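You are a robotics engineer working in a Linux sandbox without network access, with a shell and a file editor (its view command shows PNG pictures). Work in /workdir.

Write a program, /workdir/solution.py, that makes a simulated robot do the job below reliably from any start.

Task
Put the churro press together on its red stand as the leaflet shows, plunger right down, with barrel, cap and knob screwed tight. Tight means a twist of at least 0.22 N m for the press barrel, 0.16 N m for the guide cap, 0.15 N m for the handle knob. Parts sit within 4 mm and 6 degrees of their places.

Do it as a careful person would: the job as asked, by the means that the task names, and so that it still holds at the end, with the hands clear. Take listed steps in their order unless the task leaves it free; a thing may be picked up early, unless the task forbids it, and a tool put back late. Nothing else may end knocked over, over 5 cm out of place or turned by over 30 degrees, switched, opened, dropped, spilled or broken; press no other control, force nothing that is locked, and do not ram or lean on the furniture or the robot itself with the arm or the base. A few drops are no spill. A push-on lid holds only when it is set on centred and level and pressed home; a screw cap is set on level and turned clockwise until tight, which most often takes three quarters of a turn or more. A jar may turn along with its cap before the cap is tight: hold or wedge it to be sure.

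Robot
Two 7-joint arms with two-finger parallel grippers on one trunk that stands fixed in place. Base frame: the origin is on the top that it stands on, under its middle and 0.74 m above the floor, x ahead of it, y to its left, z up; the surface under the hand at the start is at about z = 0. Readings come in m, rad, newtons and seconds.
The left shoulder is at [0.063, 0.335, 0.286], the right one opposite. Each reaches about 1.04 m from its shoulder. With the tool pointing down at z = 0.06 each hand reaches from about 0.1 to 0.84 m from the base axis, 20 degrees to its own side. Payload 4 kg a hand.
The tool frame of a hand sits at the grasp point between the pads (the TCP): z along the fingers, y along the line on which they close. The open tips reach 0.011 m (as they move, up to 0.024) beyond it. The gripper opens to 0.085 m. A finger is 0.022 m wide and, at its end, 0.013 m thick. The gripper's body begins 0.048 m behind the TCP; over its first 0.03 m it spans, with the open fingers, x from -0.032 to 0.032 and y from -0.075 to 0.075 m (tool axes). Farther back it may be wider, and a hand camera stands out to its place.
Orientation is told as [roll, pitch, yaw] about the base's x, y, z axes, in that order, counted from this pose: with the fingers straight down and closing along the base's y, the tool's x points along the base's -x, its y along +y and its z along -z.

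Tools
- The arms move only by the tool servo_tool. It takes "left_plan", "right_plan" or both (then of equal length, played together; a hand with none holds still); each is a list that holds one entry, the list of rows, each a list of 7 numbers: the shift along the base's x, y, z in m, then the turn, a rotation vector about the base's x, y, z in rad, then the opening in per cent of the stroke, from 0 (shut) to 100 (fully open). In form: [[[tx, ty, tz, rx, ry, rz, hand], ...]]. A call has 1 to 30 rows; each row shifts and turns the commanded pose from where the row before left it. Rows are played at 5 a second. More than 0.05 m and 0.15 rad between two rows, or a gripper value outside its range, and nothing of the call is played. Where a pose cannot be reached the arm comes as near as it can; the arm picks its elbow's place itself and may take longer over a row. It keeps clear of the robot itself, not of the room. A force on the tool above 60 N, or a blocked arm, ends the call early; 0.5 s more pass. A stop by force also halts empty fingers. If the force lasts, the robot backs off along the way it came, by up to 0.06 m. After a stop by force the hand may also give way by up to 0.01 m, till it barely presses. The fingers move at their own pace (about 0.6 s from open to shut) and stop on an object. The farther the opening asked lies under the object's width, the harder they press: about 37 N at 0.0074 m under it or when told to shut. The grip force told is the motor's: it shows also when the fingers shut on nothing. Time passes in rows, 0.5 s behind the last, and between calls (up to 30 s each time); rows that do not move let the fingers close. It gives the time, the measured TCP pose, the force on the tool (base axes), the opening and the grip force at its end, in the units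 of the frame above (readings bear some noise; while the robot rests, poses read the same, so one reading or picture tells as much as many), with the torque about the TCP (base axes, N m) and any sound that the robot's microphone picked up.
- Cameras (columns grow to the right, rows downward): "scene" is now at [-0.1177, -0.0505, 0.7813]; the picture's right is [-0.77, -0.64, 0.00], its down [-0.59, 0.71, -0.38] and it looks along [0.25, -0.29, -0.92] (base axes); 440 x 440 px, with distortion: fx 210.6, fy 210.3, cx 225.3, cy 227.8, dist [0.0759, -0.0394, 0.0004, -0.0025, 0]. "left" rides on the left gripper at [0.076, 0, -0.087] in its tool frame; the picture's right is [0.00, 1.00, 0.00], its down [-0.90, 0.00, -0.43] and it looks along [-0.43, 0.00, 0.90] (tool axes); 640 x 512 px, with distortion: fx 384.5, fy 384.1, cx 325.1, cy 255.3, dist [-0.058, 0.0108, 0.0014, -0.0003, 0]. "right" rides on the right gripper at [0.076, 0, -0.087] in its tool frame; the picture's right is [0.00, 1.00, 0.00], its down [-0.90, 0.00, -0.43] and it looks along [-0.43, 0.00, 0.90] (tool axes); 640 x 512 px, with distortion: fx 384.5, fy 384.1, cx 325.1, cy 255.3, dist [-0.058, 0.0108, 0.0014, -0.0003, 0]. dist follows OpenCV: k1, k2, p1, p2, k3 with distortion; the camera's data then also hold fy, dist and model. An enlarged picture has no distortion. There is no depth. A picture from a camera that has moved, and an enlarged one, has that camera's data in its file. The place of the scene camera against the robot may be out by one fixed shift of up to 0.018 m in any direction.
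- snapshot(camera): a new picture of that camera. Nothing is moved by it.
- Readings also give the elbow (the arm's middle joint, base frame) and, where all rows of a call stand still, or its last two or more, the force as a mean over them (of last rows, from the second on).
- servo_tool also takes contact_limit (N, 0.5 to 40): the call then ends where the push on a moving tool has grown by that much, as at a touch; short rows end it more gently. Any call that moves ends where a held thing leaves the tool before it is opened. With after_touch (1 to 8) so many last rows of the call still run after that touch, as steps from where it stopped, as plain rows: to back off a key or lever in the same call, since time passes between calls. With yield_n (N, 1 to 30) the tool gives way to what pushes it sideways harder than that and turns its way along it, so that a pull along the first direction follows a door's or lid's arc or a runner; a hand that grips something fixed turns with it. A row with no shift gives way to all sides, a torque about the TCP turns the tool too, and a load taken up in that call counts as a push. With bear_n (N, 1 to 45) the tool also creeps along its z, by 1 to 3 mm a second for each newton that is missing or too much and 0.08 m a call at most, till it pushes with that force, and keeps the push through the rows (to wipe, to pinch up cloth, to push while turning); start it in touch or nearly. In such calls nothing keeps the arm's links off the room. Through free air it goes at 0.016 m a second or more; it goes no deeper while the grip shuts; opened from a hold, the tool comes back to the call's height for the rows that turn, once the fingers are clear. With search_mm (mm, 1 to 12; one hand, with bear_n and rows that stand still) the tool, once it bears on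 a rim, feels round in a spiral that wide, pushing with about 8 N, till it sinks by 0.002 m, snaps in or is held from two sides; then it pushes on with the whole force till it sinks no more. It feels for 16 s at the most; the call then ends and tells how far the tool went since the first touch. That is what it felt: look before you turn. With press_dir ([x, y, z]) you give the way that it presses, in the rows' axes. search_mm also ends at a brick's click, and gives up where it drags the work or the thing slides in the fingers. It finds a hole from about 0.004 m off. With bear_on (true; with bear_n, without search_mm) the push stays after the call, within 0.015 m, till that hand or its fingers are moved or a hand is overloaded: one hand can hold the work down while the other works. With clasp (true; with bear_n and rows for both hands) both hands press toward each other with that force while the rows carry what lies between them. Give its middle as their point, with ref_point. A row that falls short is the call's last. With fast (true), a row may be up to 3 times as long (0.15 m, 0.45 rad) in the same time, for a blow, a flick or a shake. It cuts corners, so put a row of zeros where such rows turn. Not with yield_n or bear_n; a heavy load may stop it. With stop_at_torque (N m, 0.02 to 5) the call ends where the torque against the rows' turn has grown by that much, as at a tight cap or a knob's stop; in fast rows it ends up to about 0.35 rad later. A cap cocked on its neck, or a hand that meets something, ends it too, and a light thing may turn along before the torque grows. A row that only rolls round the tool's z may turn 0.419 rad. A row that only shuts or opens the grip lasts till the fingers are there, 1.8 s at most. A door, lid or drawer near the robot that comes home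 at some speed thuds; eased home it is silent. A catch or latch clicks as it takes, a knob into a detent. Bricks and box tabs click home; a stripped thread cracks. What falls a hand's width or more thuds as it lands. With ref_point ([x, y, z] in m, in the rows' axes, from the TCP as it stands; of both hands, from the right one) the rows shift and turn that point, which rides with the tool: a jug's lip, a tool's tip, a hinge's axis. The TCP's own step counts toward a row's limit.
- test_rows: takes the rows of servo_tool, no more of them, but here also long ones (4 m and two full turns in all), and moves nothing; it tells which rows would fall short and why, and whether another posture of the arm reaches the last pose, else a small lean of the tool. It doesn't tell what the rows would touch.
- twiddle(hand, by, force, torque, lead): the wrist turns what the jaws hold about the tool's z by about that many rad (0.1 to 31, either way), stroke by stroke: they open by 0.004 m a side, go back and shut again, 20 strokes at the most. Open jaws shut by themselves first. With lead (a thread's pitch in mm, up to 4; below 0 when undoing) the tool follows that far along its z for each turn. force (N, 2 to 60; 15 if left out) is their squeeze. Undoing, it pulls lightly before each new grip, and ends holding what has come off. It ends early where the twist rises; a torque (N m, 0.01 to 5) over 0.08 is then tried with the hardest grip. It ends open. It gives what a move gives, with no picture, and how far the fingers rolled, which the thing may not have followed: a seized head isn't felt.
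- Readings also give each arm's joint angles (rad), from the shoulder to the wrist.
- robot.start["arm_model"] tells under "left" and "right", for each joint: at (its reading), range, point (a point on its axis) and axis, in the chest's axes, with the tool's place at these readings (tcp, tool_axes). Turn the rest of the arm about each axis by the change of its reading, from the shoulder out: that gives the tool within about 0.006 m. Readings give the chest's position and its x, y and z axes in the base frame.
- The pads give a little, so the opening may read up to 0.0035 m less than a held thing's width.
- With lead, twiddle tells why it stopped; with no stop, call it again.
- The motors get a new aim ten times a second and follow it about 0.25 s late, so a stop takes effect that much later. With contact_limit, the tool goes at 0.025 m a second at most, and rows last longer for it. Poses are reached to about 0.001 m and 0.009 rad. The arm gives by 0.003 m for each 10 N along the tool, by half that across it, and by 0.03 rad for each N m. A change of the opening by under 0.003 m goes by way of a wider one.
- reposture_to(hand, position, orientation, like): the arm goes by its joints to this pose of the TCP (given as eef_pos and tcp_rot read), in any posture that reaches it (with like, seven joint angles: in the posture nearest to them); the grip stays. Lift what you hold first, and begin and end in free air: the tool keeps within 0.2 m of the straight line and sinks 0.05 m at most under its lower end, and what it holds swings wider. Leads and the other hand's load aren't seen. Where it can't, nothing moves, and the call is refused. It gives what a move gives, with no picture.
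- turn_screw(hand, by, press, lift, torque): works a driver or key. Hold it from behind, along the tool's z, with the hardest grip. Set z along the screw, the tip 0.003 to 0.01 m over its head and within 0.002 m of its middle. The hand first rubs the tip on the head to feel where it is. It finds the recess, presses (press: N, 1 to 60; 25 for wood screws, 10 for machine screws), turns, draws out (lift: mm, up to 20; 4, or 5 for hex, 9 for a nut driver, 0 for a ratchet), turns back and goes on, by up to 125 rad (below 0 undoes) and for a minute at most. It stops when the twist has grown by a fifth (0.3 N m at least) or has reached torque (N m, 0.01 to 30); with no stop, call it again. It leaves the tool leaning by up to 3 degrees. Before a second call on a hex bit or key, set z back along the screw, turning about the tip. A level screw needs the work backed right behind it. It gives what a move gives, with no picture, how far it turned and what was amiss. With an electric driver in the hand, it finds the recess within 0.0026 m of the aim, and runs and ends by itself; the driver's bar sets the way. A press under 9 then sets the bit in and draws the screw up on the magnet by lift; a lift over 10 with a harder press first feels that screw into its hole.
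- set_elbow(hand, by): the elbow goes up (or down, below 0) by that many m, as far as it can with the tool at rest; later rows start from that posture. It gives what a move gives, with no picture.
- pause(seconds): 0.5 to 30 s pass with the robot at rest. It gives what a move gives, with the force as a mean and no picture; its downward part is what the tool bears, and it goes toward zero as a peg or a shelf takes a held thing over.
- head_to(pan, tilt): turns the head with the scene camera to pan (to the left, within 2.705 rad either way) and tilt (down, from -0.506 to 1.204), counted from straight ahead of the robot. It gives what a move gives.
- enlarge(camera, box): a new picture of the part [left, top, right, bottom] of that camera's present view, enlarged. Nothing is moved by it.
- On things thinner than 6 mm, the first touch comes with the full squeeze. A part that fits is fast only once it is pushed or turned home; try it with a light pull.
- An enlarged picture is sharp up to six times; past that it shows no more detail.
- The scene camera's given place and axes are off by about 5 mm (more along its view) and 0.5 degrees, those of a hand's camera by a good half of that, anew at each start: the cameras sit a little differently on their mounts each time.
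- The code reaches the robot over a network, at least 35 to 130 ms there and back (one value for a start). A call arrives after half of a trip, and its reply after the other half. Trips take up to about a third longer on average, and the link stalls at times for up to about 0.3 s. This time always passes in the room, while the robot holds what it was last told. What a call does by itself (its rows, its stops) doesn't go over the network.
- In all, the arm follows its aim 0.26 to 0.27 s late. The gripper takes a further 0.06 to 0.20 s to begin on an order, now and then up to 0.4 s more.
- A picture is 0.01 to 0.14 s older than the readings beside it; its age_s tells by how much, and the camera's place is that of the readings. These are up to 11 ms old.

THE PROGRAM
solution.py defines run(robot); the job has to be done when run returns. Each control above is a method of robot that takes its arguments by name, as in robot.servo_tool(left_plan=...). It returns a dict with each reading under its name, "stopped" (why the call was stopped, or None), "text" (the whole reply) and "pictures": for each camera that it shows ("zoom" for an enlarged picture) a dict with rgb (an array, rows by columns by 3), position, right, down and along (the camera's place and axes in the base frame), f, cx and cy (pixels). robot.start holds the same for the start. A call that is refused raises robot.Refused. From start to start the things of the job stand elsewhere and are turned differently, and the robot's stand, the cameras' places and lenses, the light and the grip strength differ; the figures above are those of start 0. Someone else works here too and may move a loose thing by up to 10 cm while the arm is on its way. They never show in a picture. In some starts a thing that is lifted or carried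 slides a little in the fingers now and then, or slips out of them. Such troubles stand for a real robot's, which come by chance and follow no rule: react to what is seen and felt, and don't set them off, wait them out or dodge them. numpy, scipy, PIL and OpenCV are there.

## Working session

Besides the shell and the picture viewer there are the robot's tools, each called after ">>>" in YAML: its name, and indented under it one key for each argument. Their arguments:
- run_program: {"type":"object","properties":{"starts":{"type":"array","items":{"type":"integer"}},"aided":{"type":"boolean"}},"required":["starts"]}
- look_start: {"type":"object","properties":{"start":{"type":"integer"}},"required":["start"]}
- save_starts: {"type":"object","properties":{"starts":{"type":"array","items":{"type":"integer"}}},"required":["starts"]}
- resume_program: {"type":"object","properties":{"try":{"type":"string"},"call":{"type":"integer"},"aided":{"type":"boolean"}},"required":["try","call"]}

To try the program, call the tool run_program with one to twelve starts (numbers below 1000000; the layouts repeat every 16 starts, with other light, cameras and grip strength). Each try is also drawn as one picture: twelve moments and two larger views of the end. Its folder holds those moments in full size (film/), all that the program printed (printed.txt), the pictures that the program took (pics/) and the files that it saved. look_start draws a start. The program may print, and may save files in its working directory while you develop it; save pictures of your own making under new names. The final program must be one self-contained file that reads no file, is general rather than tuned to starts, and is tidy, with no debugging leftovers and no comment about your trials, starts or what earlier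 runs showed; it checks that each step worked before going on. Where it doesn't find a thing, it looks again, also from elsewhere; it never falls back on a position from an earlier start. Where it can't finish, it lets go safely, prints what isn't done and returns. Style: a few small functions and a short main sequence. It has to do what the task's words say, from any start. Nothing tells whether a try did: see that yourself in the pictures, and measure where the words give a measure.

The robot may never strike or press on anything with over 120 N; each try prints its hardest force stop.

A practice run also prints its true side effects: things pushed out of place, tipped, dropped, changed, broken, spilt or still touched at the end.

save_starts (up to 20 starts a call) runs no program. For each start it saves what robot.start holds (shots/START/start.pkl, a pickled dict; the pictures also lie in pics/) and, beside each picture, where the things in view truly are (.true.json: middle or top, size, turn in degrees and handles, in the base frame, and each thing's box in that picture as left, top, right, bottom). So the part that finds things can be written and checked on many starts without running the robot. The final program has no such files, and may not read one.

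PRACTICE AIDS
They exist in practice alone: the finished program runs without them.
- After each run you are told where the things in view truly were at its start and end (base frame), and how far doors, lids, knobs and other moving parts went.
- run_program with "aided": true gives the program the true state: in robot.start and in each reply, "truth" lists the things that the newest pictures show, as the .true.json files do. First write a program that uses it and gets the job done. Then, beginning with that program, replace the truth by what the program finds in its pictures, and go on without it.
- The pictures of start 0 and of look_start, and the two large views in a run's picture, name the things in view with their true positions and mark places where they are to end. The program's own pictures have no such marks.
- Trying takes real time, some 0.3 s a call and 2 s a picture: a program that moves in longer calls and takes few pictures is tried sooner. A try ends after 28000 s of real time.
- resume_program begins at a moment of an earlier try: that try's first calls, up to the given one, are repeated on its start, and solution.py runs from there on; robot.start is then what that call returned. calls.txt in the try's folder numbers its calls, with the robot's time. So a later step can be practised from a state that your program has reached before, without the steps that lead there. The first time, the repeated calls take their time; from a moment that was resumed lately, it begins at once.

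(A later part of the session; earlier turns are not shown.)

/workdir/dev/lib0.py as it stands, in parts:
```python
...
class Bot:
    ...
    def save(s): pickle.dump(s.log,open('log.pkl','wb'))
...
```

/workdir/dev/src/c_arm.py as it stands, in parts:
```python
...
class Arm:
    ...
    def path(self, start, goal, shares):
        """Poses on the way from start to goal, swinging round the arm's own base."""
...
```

>>> run_program:
  starts: [1000,1001,1002,1003,1004,1005,1006,1007,1008,1009,1010,1011]

```text
start 1000: the program ran to its end; ended at 1038 s after 483 calls; force stops 0; side effects: none; picture: runs/040_start1000/film.png
truly, at the start (base frame, m): star nozzle middle [0.051, -0.233, 0.025], turned 135.0 degrees; plunger middle [0.116, -0.112, 0.083], turned -20.0 degrees; cross handle middle [0.344, -0.31, 0.01], turned 65.0 degrees; press barrel middle [0.188, -0.481, 0.058], turned 155.0 degrees; guide cap middle [0.298, -0.1, 0.015], turned -178.0 degrees; handle knob middle [0.217, -0.13, 0.015], turned -138.0 degrees; lime mould middle [0.288, 0.067, 0.053], turned 90.0 degrees; mamey mould middle [0.288, 0.119, 0.053], turned 90.0 degrees; pineapple mould middle [0.208, 0.067, 0.053], turned 90.0 degrees; nozzle rest middle [0.298, -0.44, 0.017], turned 90.0 degrees; pineapple mould middle [0.288, 0.171, 0.053], turned 90.0 degrees; hibiscus mould middle [0.208, 0.119, 0.053], turned 90.0 degrees; mould holder middle [0.248, 0.145, 0.016], turned 90.0 degrees; hibiscus mould middle [0.288, 0.223, 0.053], turned 90.0 degrees; mamey mould middle [0.208, 0.171, 0.053], turned 90.0 degrees; hopper middle [0.293, -0.74, 0.048], turned 90.0 degrees
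truly, at the end (base frame, m): plunger middle [0.208, -0.299, 0.189], turned 173.0 degrees; cross handle middle [0.208, -0.299, 0.253], turned -91.0 degrees; press barrel middle [0.208, -0.3, 0.147], turned 30.0 degrees; guide cap middle [0.208, -0.3, 0.212], turned 117.0 degrees; handle knob middle [0.208, -0.299, 0.277], turned -35.0 degrees; lime mould middle [0.288, 0.067, 0.053], turned 90.0 degrees; mamey mould middle [0.288, 0.119, 0.053], turned 90.0 degrees; pineapple mould middle [0.208, 0.067, 0.053], turned 90.0 degrees; hibiscus mould middle [0.208, 0.119, 0.053], turned 90.0 degrees; pineapple mould middle [0.288, 0.171, 0.053], turned 90.0 degrees; nozzle rest middle [0.298, -0.44, 0.017], turned 90.0 degrees; mamey mould middle [0.208, 0.171, 0.053], turned 90.0 degrees; mould holder middle [0.248, 0.145, 0.016], turned 90.0 degrees; hibiscus mould middle [0.288, 0.223, 0.053], turned 90.0 degrees; lime mould middle [0.208, 0.223, 0.053], turned 90.0 degrees; leaflet middle [-0.139, -0.338, 0.133], turned 101.0 degrees
barrel: a move was stopped: stopped in row 6 (right hand): the held thing left the tool; the commanded pose is now the measured one
cap: the fingers are 0 mm apart, so the cap is not held properly

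start 1001: the program ran to its end; ended at 902 s after 405 calls; force stops 0; side effects: none; picture: runs/040_start1001/film.png
truly, at the start (base frame, m): star nozzle middle [0.098, -0.636, 0.025], turned 85.0 degrees; plunger middle [0.167, -0.326, 0.083], turned -69.0 degrees; cross handle middle [0.288, -0.61, 0.01], turned 13.0 degrees; press barrel middle [0.12, -0.734, 0.058], turned 157.0 degrees; guide cap middle [0.283, -0.448, 0.015], turned -38.0 degrees; nozzle rest middle [0.248, -0.69, 0.017], turned 90.0 degrees; hopper middle [0.243, -0.99, 0.048], turned 90.0 degrees; pineapple mould middle [0.238, -0.079, 0.053], turned 90.0 degrees; hibiscus mould middle [0.238, -0.027, 0.053], turned 90.0 degrees; mamey mould middle [0.238, -0.131, 0.053], turned 90.0 degrees; lime mould middle [0.238, -0.183, 0.053], turned 90.0 degrees
truly, at the end (base frame, m): cross handle middle [0.157, -0.55, 0.253], turned -91.0 degrees; press barrel middle [0.158, -0.55, 0.147], turned -19.0 degrees; guide cap middle [0.158, -0.55, 0.212], turned 106.0 degrees; handle knob middle [0.157, -0.55, 0.277], turned 10.0 degrees; lime mould middle [0.238, -0.183, 0.053], turned 90.0 degrees; mamey mould middle [0.238, -0.131, 0.053], turned 90.0 degrees; pineapple mould middle [0.158, -0.183, 0.053], turned 90.0 degrees; hibiscus mould middle [0.158, -0.131, 0.053], turned 90.0 degrees; pineapple mould middle [0.238, -0.079, 0.053], turned 90.0 degrees; nozzle rest middle [0.248, -0.69, 0.017], turned 90.0 degrees; mamey mould middle [0.158, -0.079, 0.053], turned 90.0 degrees; mould holder middle [0.198, -0.105, 0.016], turned 90.0 degrees; hibiscus mould middle [0.238, -0.027, 0.053], turned 90.0 degrees; lime mould middle [0.158, -0.027, 0.053], turned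 90.0 degrees; leaflet middle [-0.143, -0.468, 0.133], turned 102.0 degrees

start 1002: the program ran to its end; ended at 919 s after 414 calls; force stops 0; side effects: none; picture: runs/040_start1002/film.png
truly, at the start (base frame, m): star nozzle middle [0.338, -0.323, 0.025], turned -159.0 degrees; plunger middle [0.052, -0.217, 0.083], turned -37.0 degrees; cross handle middle [0.277, -0.035, 0.01], turned 9.0 degrees; guide cap middle [0.338, -0.18, 0.015], turned 46.0 degrees; handle knob middle [0.236, -0.103, 0.015], turned 86.0 degrees; nozzle rest middle [0.298, -0.44, 0.017], turned 90.0 degrees; lime mould middle [0.288, 0.067, 0.053], turned 90.0 degrees; mamey mould middle [0.288, 0.119, 0.053], turned 90.0 degrees; hopper middle [0.293, -0.74, 0.048], turned 90.0 degrees; pineapple mould middle [0.288, 0.171, 0.053], turned 90.0 degrees; pineapple mould middle [0.208, 0.067, 0.053], turned 90.0 degrees; hibiscus mould middle [0.208, 0.119, 0.053], turned 90.0 degrees; hibiscus mould middle [0.288, 0.223, 0.053], turned 90.0 degrees; mamey mould middle [0.208, 0.171, 0.053], turned 90.0 degrees
truly, at the end (base frame, m): star nozzle middle [0.208, -0.299, 0.082], turned -151.0 degrees; plunger middle [0.207, -0.3, 0.189], turned 83.0 degrees; cross handle middle [0.207, -0.3, 0.253], turned -91.0 degrees; press barrel middle [0.208, -0.3, 0.147], turned 13.0 degrees; guide cap middle [0.208, -0.3, 0.212], turned -149.0 degrees; handle knob middle [0.207, -0.3, 0.277], turned -152.0 degrees; lime mould middle [0.288, 0.067, 0.053], turned 90.0 degrees; mamey mould middle [0.288, 0.119, 0.053], turned 90.0 degrees; pineapple mould middle [0.208, 0.067, 0.053], turned 90.0 degrees; hibiscus mould middle [0.208, 0.119, 0.053], turned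 90.0 degrees; pineapple mould middle [0.288, 0.171, 0.053], turned 90.0 degrees; mamey mould middle [0.208, 0.171, 0.053], turned 90.0 degrees; mould holder middle [0.248, 0.145, 0.016], turned 90.0 degrees; nozzle rest middle [0.298, -0.44, 0.017], turned 90.0 degrees; hibiscus mould middle [0.288, 0.223, 0.053], turned 90.0 degrees; lime mould middle [0.208, 0.223, 0.053], turned 90.0 degrees
knob: the fingers are 0 mm apart, so the knob is not held properly

start 1003: the program ran to its end; ended at 982 s after 458 calls; force stops 0; side effects: none; picture: runs/040_start1003/film.png
truly, at the start (base frame, m): star nozzle middle [0.267, -0.798, 0.025], turned 87.0 degrees; plunger middle [-0.01, -0.41, 0.083], turned 52.0 degrees; cross handle middle [0.313, -0.532, 0.01], turned 85.0 degrees; press barrel middle [0.049, -0.689, 0.058], turned 35.0 degrees; guide cap middle [0.21, -0.289, 0.015], turned -166.0 degrees; handle knob middle [0.257, -0.479, 0.015], turned 27.0 degrees; hibiscus mould middle [0.238, -0.027, 0.053], turned 90.0 degrees; pineapple mould middle [0.238, -0.079, 0.053], turned 90.0 degrees; nozzle rest middle [0.248, -0.69, 0.017], turned 90.0 degrees; mamey mould middle [0.238, -0.131, 0.053], turned 90.0 degrees; lime mould middle [0.238, -0.183, 0.053], turned 90.0 degrees; lime mould middle [0.158, -0.027, 0.053], turned 90.0 degrees; mamey mould middle [0.158, -0.079, 0.053], turned 90.0 degrees; hibiscus mould middle [0.158, -0.131, 0.053], turned 90.0 degrees; mould holder middle [0.198, -0.105, 0.016], turned 90.0 degrees
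truly, at the end (base frame, m): cross handle middle [0.157, -0.55, 0.253], turned 89.0 degrees; press barrel middle [0.158, -0.55, 0.147], turned -137.0 degrees; guide cap middle [0.158, -0.55, 0.212], turned -18.0 degrees; handle knob middle [0.158, -0.55, 0.277], turned 128.0 degrees; lime mould middle [0.238, -0.183, 0.053], turned 90.0 degrees; mamey mould middle [0.238, -0.131, 0.053], turned 90.0 degrees; pineapple mould middle [0.158, -0.183, 0.053], turned 90.0 degrees; hibiscus mould middle [0.158, -0.131, 0.053], turned 90.0 degrees; pineapple mould middle [0.238, -0.079, 0.053], turned 90.0 degrees; mamey mould middle [0.158, -0.079, 0.053], turned 90.0 degrees; mould holder middle [0.198, -0.105, 0.016], turned 90.0 degrees; nozzle rest middle [0.248, -0.69, 0.017], turned 90.0 degrees; hibiscus mould middle [0.238, -0.027, 0.053], turned 90.0 degrees; lime mould middle [0.158, -0.027, 0.053], turned 90.0 degrees; leaflet middle [-0.201, -0.448, 0.133], turned 90.0 degrees
barrel: a move was stopped: stopped in row 9 (right hand): the held thing left the tool; the commanded pose is now the measured one

start 1004: the program ran to its end; ended at 920 s after 426 calls; force stops 0; side effects: none; picture: runs/040_start1004/film.png
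truly, at the start (base frame, m): star nozzle middle [0.149, -0.723, 0.025], turned 166.0 degrees; plunger middle [0.008, -0.508, 0.083], turned 168.0 degrees; cross handle middle [0.331, -0.574, 0.01], turned -103.0 degrees; press barrel middle [0.026, -0.653, 0.058], turned -148.0 degrees; guide cap middle [0.266, -0.357, 0.015], turned 43.0 degrees; pineapple mould middle [0.238, -0.079, 0.053], turned 90.0 degrees; mamey mould middle [0.238, -0.131, 0.053], turned 90.0 degrees; hibiscus mould middle [0.238, -0.027, 0.053], turned 90.0 degrees; lime mould middle [0.238, -0.183, 0.053], turned 90.0 degrees; nozzle rest middle [0.248, -0.69, 0.017], turned 90.0 degrees; mould holder middle [0.198, -0.105, 0.016], turned 90.0 degrees; mamey mould middle [0.158, -0.079, 0.053], turned 90.0 degrees; hibiscus mould middle [0.158, -0.131, 0.053], turned 90.0 degrees; lime mould middle [0.158, -0.027, 0.053], turned 90.0 degrees; pineapple mould middle [0.158, -0.183, 0.053], turned 90.0 degrees
truly, at the end (base frame, m): cross handle middle [0.158, -0.549, 0.253], turned -91.0 degrees; press barrel middle [0.158, -0.55, 0.147], turned 48.0 degrees; guide cap middle [0.158, -0.55, 0.212], turned 167.0 degrees; handle knob middle [0.158, -0.549, 0.277], turned -85.0 degrees; lime mould middle [0.238, -0.183, 0.053], turned 90.0 degrees; mamey mould middle [0.238, -0.131, 0.053], turned 90.0 degrees; pineapple mould middle [0.158, -0.183, 0.053], turned 90.0 degrees; hibiscus mould middle [0.158, -0.131, 0.053], turned 90.0 degrees; pineapple mould middle [0.238, -0.079, 0.053], turned 90.0 degrees; mamey mould middle [0.158, -0.079, 0.053], turned 90.0 degrees; nozzle rest middle [0.248, -0.69, 0.017], turned 90.0 degrees; mould holder middle [0.198, -0.105, 0.016],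 turned 90.0 degrees; hibiscus mould middle [0.238, -0.027, 0.053], turned 90.0 degrees; lime mould middle [0.158, -0.027, 0.053], turned 90.0 degrees; leaflet middle [-0.2, -0.527, 0.133], turned 98.0 degrees

start 1005: the program ran to its end; ended at 1026 s after 483 calls; force stops 0; side effects: none; picture: runs/040_start1005/film.png
truly, at the start (base frame, m): star nozzle middle [0.247, -0.804, 0.025], turned -58.0 degrees; plunger middle [0.046, -0.426, 0.083], turned -45.0 degrees; cross handle middle [0.262, -0.301, 0.01], turned 56.0 degrees; press barrel middle [0.045, -0.668, 0.058], turned 68.0 degrees; guide cap middle [0.284, -0.578, 0.015], turned 99.0 degrees; handle knob middle [0.229, -0.412, 0.015], turned 58.0 degrees; pineapple mould middle [0.238, -0.079, 0.053], turned 90.0 degrees; mamey mould middle [0.238, -0.131, 0.053], turned 90.0 degrees; hibiscus mould middle [0.238, -0.027, 0.053], turned 90.0 degrees; lime mould middle [0.238, -0.183, 0.053], turned 90.0 degrees; leaflet middle [-0.139, -0.531, 0.133], turned 100.0 degrees; nozzle rest middle [0.248, -0.69, 0.017], turned 90.0 degrees; mamey mould middle [0.158, -0.079, 0.053], turned 90.0 degrees; mould holder middle [0.198, -0.105, 0.016], turned 90.0 degrees; hibiscus mould middle [0.158, -0.131, 0.053], turned 90.0 degrees; lime mould middle [0.158, -0.027, 0.053], turned 90.0 degrees
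truly, at the end (base frame, m): cross handle middle [0.158, -0.549, 0.253], turned -91.0 degrees; press barrel middle [0.158, -0.55, 0.147], turned -66.0 degrees; guide cap middle [0.158, -0.55, 0.212], turned -108.0 degrees; handle knob middle [0.158, -0.549, 0.277], turned 176.0 degrees; lime mould middle [0.238, -0.183, 0.053], turned 90.0 degrees; mamey mould middle [0.238, -0.131, 0.053], turned 90.0 degrees; pineapple mould middle [0.158, -0.183, 0.053], turned 90.0 degrees; hibiscus mould middle [0.158, -0.131, 0.053], turned 90.0 degrees; pineapple mould middle [0.238, -0.079, 0.053], turned 90.0 degrees; nozzle rest middle [0.248, -0.69, 0.017], turned 90.0 degrees; mamey mould middle [0.158, -0.079, 0.053], turned 90.0 degrees; mould holder middle [0.198, -0.105, 0.016], turned 90.0 degrees; hibiscus mould middle [0.238, -0.027, 0.053], turned 90.0 degrees; leaflet middle [-0.139, -0.531, 0.133], turned 100.0 degrees; lime mould middle [0.158, -0.027, 0.053], turned 90.0 degrees
cap: a move was stopped: stopped in row 1 (right hand): the held thing left the tool; the commanded pose is now the measured one

start 1006: the program ran to its end; ended at 1149 s after 538 calls; force stops 0; side effects: none; picture: runs/040_start1006/film.png
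truly, at the start (base frame, m): star nozzle middle [0.069, -0.229, 0.025], turned 107.0 degrees; plunger middle [0.083, -0.099, 0.083], turned 18.0 degrees; cross handle middle [0.354, -0.312, 0.01], turned 106.0 degrees; guide cap middle [0.306, -0.178, 0.015], turned -85.0 degrees; handle knob middle [0.218, -0.144, 0.015], turned -166.0 degrees; nozzle rest middle [0.298, -0.44, 0.017], turned 90.0 degrees; lime mould middle [0.288, 0.067, 0.053], turned 90.0 degrees; mamey mould middle [0.288, 0.119, 0.053], turned 90.0 degrees; pineapple mould middle [0.288, 0.171, 0.053], turned 90.0 degrees; hopper middle [0.293, -0.74, 0.048], turned 90.0 degrees; pineapple mould middle [0.208, 0.067, 0.053], turned 90.0 degrees; hibiscus mould middle [0.208, 0.119, 0.053], turned 90.0 degrees; hibiscus mould middle [0.288, 0.223, 0.053], turned 90.0 degrees; mamey mould middle [0.208, 0.171, 0.053], turned 90.0 degrees; mould holder middle [0.248, 0.145, 0.016], turned 90.0 degrees
truly, at the end (base frame, m): plunger middle [0.207, -0.3, 0.189], turned 172.0 degrees; cross handle middle [0.207, -0.3, 0.253], turned 89.0 degrees; press barrel middle [0.208, -0.3, 0.147], turned 11.0 degrees; guide cap middle [0.208, -0.3, 0.212], turned 79.0 degrees; handle knob middle [0.207, -0.3, 0.277], turned 1.0 degrees; lime mould middle [0.288, 0.067, 0.053], turned 90.0 degrees; mamey mould middle [0.288, 0.119, 0.053], turned 90.0 degrees; pineapple mould middle [0.208, 0.067, 0.053], turned 90.0 degrees; hibiscus mould middle [0.208, 0.119, 0.053], turned 90.0 degrees; pineapple mould middle [0.288, 0.171, 0.053], turned 90.0 degrees; nozzle rest middle [0.298, -0.44, 0.017], turned 90.0 degrees; mamey mould middle [0.208, 0.171, 0.053], turned 90.0 degrees; mould holder middle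 [0.248, 0.145, 0.016], turned 90.0 degrees; hibiscus mould middle [0.288, 0.223, 0.053], turned 90.0 degrees; lime mould middle [0.208, 0.223, 0.053], turned 90.0 degrees
barrel: a move was stopped: stopped in row 12 (right hand): the held thing left the tool; the commanded pose is now the measured one
barrel: a move was stopped: stopped in row 16 (right hand): the held thing left the tool; the commanded pose is now the measured one

start 1007: the program ran to its end; ended at 872 s after 406 calls; force stops 0; side effects: none; picture: runs/040_start1007/film.png
truly, at the start (base frame, m): star nozzle middle [0.316, -0.53, 0.025], turned -118.0 degrees; plunger middle [0.066, -0.13, 0.083], turned -135.0 degrees; cross handle middle [0.296, -0.085, 0.01], turned -7.0 degrees; press barrel middle [0.2, -0.458, 0.058], turned -110.0 degrees; guide cap middle [0.335, -0.16, 0.015], turned -1.0 degrees; handle knob middle [0.259, -0.147, 0.015], turned -38.0 degrees; hopper middle [0.293, -0.74, 0.048], turned 90.0 degrees; nozzle rest middle [0.298, -0.44, 0.017], turned 90.0 degrees; lime mould middle [0.288, 0.067, 0.053], turned 90.0 degrees; mamey mould middle [0.288, 0.119, 0.053], turned 90.0 degrees; pineapple mould middle [0.288, 0.171, 0.053], turned 90.0 degrees; pineapple mould middle [0.208, 0.067, 0.053], turned 90.0 degrees; hibiscus mould middle [0.208, 0.119, 0.053], turned 90.0 degrees
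truly, at the end (base frame, m): plunger middle [0.207, -0.3, 0.189], turned -8.0 degrees; cross handle middle [0.207, -0.3, 0.253], turned -92.0 degrees; press barrel middle [0.208, -0.3, 0.147], turned 109.0 degrees; guide cap middle [0.208, -0.3, 0.212], turned 161.0 degrees; handle knob middle [0.207, -0.3, 0.277], turned 72.0 degrees; lime mould middle [0.288, 0.067, 0.053], turned 90.0 degrees; mamey mould middle [0.288, 0.119, 0.053], turned 90.0 degrees; pineapple mould middle [0.208, 0.067, 0.053], turned 90.0 degrees; hibiscus mould middle [0.208, 0.119, 0.053], turned 90.0 degrees; pineapple mould middle [0.288, 0.171, 0.053], turned 90.0 degrees; nozzle rest middle [0.298, -0.44, 0.017], turned 90.0 degrees; mamey mould middle [0.208, 0.171, 0.053], turned 90.0 degrees; mould holder middle [0.248, 0.145, 0.016], turned 90.0 degrees; hibiscus mould middle [0.288, 0.223, 0.053], turned 90.0 degrees; lime mould middle [0.208, 0.223, 0.053], turned 90.0 degrees; leaflet middle [-0.154, -0.368, 0.133], turned 89.0 degrees

start 1008: the program ran to its end; ended at 922 s after 424 calls; force stops 0; side effects: none; picture: runs/040_start1008/film.png
truly, at the start (base frame, m): star nozzle middle [0.187, -0.552, 0.025], turned -80.0 degrees; plunger middle [0.173, -0.093, 0.083], turned -79.0 degrees; cross handle middle [0.322, -0.342, 0.01], turned 139.0 degrees; press barrel middle [0.122, -0.45, 0.058], turned 87.0 degrees; guide cap middle [0.303, -0.164, 0.015], turned 110.0 degrees; handle knob middle [0.209, -0.016, 0.015], turned -11.0 degrees; hopper middle [0.293, -0.74, 0.048], turned 90.0 degrees; lime mould middle [0.288, 0.067, 0.053], turned 90.0 degrees; mamey mould middle [0.288, 0.119, 0.053], turned 90.0 degrees; pineapple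 mould middle [0.288, 0.171, 0.053], turned 90.0 degrees; pineapple mould middle [0.208, 0.067, 0.053], turned 90.0 degrees; nozzle rest middle [0.298, -0.44, 0.017], turned 90.0 degrees
truly, at the end (base frame, m): plunger middle [0.208, -0.3, 0.189], turned 84.0 degrees; cross handle middle [0.208, -0.3, 0.253], turned 90.0 degrees; press barrel middle [0.208, -0.3, 0.147], turned -32.0 degrees; guide cap middle [0.208, -0.3, 0.212], turned -106.0 degrees; handle knob middle [0.208, -0.3, 0.277], turned -123.0 degrees; lime mould middle [0.288, 0.067, 0.053], turned 90.0 degrees; mamey mould middle [0.288, 0.119, 0.053], turned 90.0 degrees; pineapple mould middle [0.208, 0.067, 0.053], turned 90.0 degrees; hibiscus mould middle [0.208, 0.119, 0.053], turned 90.0 degrees; pineapple mould middle [0.288, 0.171, 0.053], turned 90.0 degrees; mamey mould middle [0.208, 0.171, 0.053], turned 90.0 degrees; mould holder middle [0.248, 0.145, 0.016], turned 90.0 degrees; nozzle rest middle [0.298, -0.44, 0.017], turned 90.0 degrees; hibiscus mould middle [0.288, 0.223, 0.053], turned 90.0 degrees; lime mould middle [0.208, 0.223, 0.053], turned 90.0 degrees; leaflet middle [-0.153, -0.354, 0.133], turned 95.0 degrees
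cap: the fingers are 0 mm apart, so the cap is not held properly

start 1009: the program ran to its end; ended at 983 s after 450 calls; force stops 0; side effects: none; picture: runs/040_start1009/film.png
truly, at the start (base frame, m): star nozzle middle [0.046, -0.711, 0.025], turned -167.0 degrees; plunger middle [0.011, -0.474, 0.083], turned -127.0 degrees; cross handle middle [0.203, -0.346, 0.01], turned 149.0 degrees; press barrel middle [0.15, -0.719, 0.058], turned -167.0 degrees; guide cap middle [0.316, -0.351, 0.015], turned 2.0 degrees; handle knob middle [0.285, -0.539, 0.015], turned 19.0 degrees; nozzle rest middle [0.248, -0.69, 0.017], turned 90.0 degrees; hibiscus mould middle [0.238, -0.027, 0.053], turned 90.0 degrees; pineapple mould middle [0.238, -0.079, 0.053], turned 90.0 degrees; mamey mould middle [0.238, -0.131, 0.053], turned 90.0 degrees; lime mould middle [0.238, -0.183, 0.053], turned 90.0 degrees; lime mould middle [0.158, -0.027, 0.053], turned 90.0 degrees
truly, at the end (base frame, m): cross handle middle [0.158, -0.549, 0.253], turned 89.0 degrees; press barrel middle [0.158, -0.55, 0.147], turned 2.0 degrees; guide cap middle [0.158, -0.55, 0.212], turned 121.0 degrees; handle knob middle [0.158, -0.549, 0.277], turned 144.0 degrees; lime mould middle [0.238, -0.183, 0.053], turned 90.0 degrees; mamey mould middle [0.238, -0.131, 0.053], turned 90.0 degrees; pineapple mould middle [0.158, -0.183, 0.053], turned 90.0 degrees; hibiscus mould middle [0.158, -0.131, 0.053], turned 90.0 degrees; pineapple mould middle [0.238, -0.079, 0.053], turned 90.0 degrees; nozzle rest middle [0.248, -0.69, 0.017], turned 90.0 degrees; mamey mould middle [0.158, -0.079, 0.053], turned 90.0 degrees; mould holder middle [0.198, -0.105,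 0.016], turned 90.0 degrees; hibiscus mould middle [0.238, -0.027, 0.053], turned 90.0 degrees; lime mould middle [0.158, -0.027, 0.053], turned 90.0 degrees; leaflet middle [-0.175, -0.557, 0.133], turned 79.0 degrees
nozzle: the fingers are 0 mm apart, so the nozzle is not held properly
barrel: a move was stopped: stopped in row 6 (right hand): the held thing left the tool; the commanded pose is now the measured one

start 1010: the program ran to its end; ended at 901 s after 425 calls; force stops 0; side effects: none; picture: runs/040_start1010/film.png
truly, at the start (base frame, m): star nozzle middle [0.248, -0.553, 0.025], turned -5.0 degrees; plunger middle [0.17, -0.119, 0.083], turned -136.0 degrees; cross handle middle [0.339, -0.274, 0.01], turned -59.0 degrees; press barrel middle [0.166, -0.493, 0.058], turned 116.0 degrees; guide cap middle [0.295, -0.128, 0.015], turned 80.0 degrees; handle knob middle [0.055, -0.149, 0.015], turned 161.0 degrees; hopper middle [0.293, -0.74, 0.048], turned 90.0 degrees; lime mould middle [0.288, 0.067, 0.053], turned 90.0 degrees; mamey mould middle [0.288, 0.119, 0.053], turned 90.0 degrees; pineapple mould middle [0.288, 0.171, 0.053], turned 90.0 degrees; pineapple mould middle [0.208, 0.067, 0.053], turned 90.0 degrees; hibiscus mould middle [0.208, 0.119, 0.053], turned 90.0 degrees; nozzle rest middle [0.298, -0.44, 0.017], turned 90.0 degrees; hibiscus mould middle [0.288, 0.223, 0.053], turned 90.0 degrees
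truly, at the end (base frame, m): plunger middle [0.207, -0.3, 0.189], turned 83.0 degrees; cross handle middle [0.207, -0.3, 0.253], turned -91.0 degrees; press barrel middle [0.208, -0.3, 0.147], turned -10.0 degrees; guide cap middle [0.208, -0.3, 0.212], turned -124.0 degrees; handle knob middle [0.207, -0.3, 0.277], turned -110.0 degrees; lime mould middle [0.288, 0.067, 0.053], turned 90.0 degrees; mamey mould middle [0.288, 0.119, 0.053], turned 90.0 degrees; pineapple mould middle [0.208, 0.067, 0.053], turned 90.0 degrees; hibiscus mould middle [0.208, 0.119, 0.053], turned 90.0 degrees; pineapple mould middle [0.288, 0.171, 0.053], turned 90.0 degrees; nozzle rest middle [0.298, -0.44, 0.017], turned 90.0 degrees; mamey mould middle [0.208, 0.171, 0.053], turned 90.0 degrees; mould holder middle [0.248, 0.145, 0.016], turned 90.0 degrees; hibiscus mould middle [0.288, 0.223, 0.053], turned 90.0 degrees; lime mould middle [0.208, 0.223, 0.053], turned 90.0 degrees; leaflet middle [-0.131, -0.365, 0.133], turned 89.0 degrees

start 1011: the program ran to its end; ended at 952 s after 436 calls; force stops 0; side effects: none; picture: runs/040_start1011/film.png
truly, at the start (base frame, m): star nozzle middle [0.221, -0.768, 0.025], turned -19.0 degrees; plunger middle [0.023, -0.462, 0.083], turned 166.0 degrees; cross handle middle [0.283, -0.436, 0.01], turned -61.0 degrees; press barrel middle [0.016, -0.642, 0.058], turned 72.0 degrees; guide cap middle [0.156, -0.329, 0.015], turned -11.0 degrees; hibiscus mould middle [0.238, -0.027, 0.053], turned 90.0 degrees; pineapple mould middle [0.238, -0.079, 0.053], turned 90.0 degrees; mamey mould middle [0.238, -0.131, 0.053], turned 90.0 degrees; lime mould middle [0.238, -0.183, 0.053], turned 90.0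 degrees; nozzle rest middle [0.248, -0.69, 0.017], turned 90.0 degrees; lime mould middle [0.158, -0.027, 0.053], turned 90.0 degrees; mamey mould middle [0.158, -0.079, 0.053], turned 90.0 degrees
truly, at the end (base frame, m): cross handle middle [0.158, -0.549, 0.253], turned -90.0 degrees; press barrel middle [0.158, -0.55, 0.147], turned -122.0 degrees; guide cap middle [0.158, -0.55, 0.212], turned 105.0 degrees; handle knob middle [0.158, -0.549, 0.277], turned 7.0 degrees; lime mould middle [0.238, -0.183, 0.053], turned 90.0 degrees; mamey mould middle [0.238, -0.131, 0.053], turned 90.0 degrees; pineapple mould middle [0.158, -0.183, 0.053], turned 90.0 degrees; hibiscus mould middle [0.158, -0.131, 0.053], turned 90.0 degrees; pineapple mould middle [0.238, -0.079, 0.053], turned 90.0 degrees; mamey mould middle [0.158, -0.079, 0.053], turned 90.0 degrees; mould holder middle [0.198, -0.105, 0.016], turned 90.0 degrees; nozzle rest middle [0.248, -0.69, 0.017], turned 90.0 degrees; hibiscus mould middle [0.238, -0.027, 0.053], turned 90.0 degrees; lime mould middle [0.158, -0.027, 0.053], turned 90.0 degrees; leaflet middle [-0.168, -0.565, 0.133], turned 95.0 degrees
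```

```bash
cd /workdir; ls runs/040_start1000 runs/040_start1000/pics | tail -12; cat > /tmp/ends.py <<'E'
import sys,glob,os
from PIL import Image, ImageDraw
ds=sorted(glob.glob(f'/workdir/runs/{sys.argv[1]}_*')); M=Image.new('RGB',(1600,320*((len(ds)+3)//4)))
for i,d in enumerate(ds):
    f=sorted(glob.glob(d+'/pics/*right.png'))[-1]; im=Image.open(f).convert('RGB').resize((400,320)); ImageDraw.Draw(im).text((5,5),os.path.basename(d),fill=(255,255,0)); M.paste(im,(400*(i%4),320*(i//4)))
M.save('/tmp/m.png')
E
python3 /tmp/ends.py 040; cat runs/040_*/printed.txt | grep -c "not done"
```

```text
392_right.json
392_right.png
401_right.json
401_right.png
407_right.json
407_right.png
425_right.json
425_right.png
530_right.json
530_right.png
533_right.json
533_right.png
0
```

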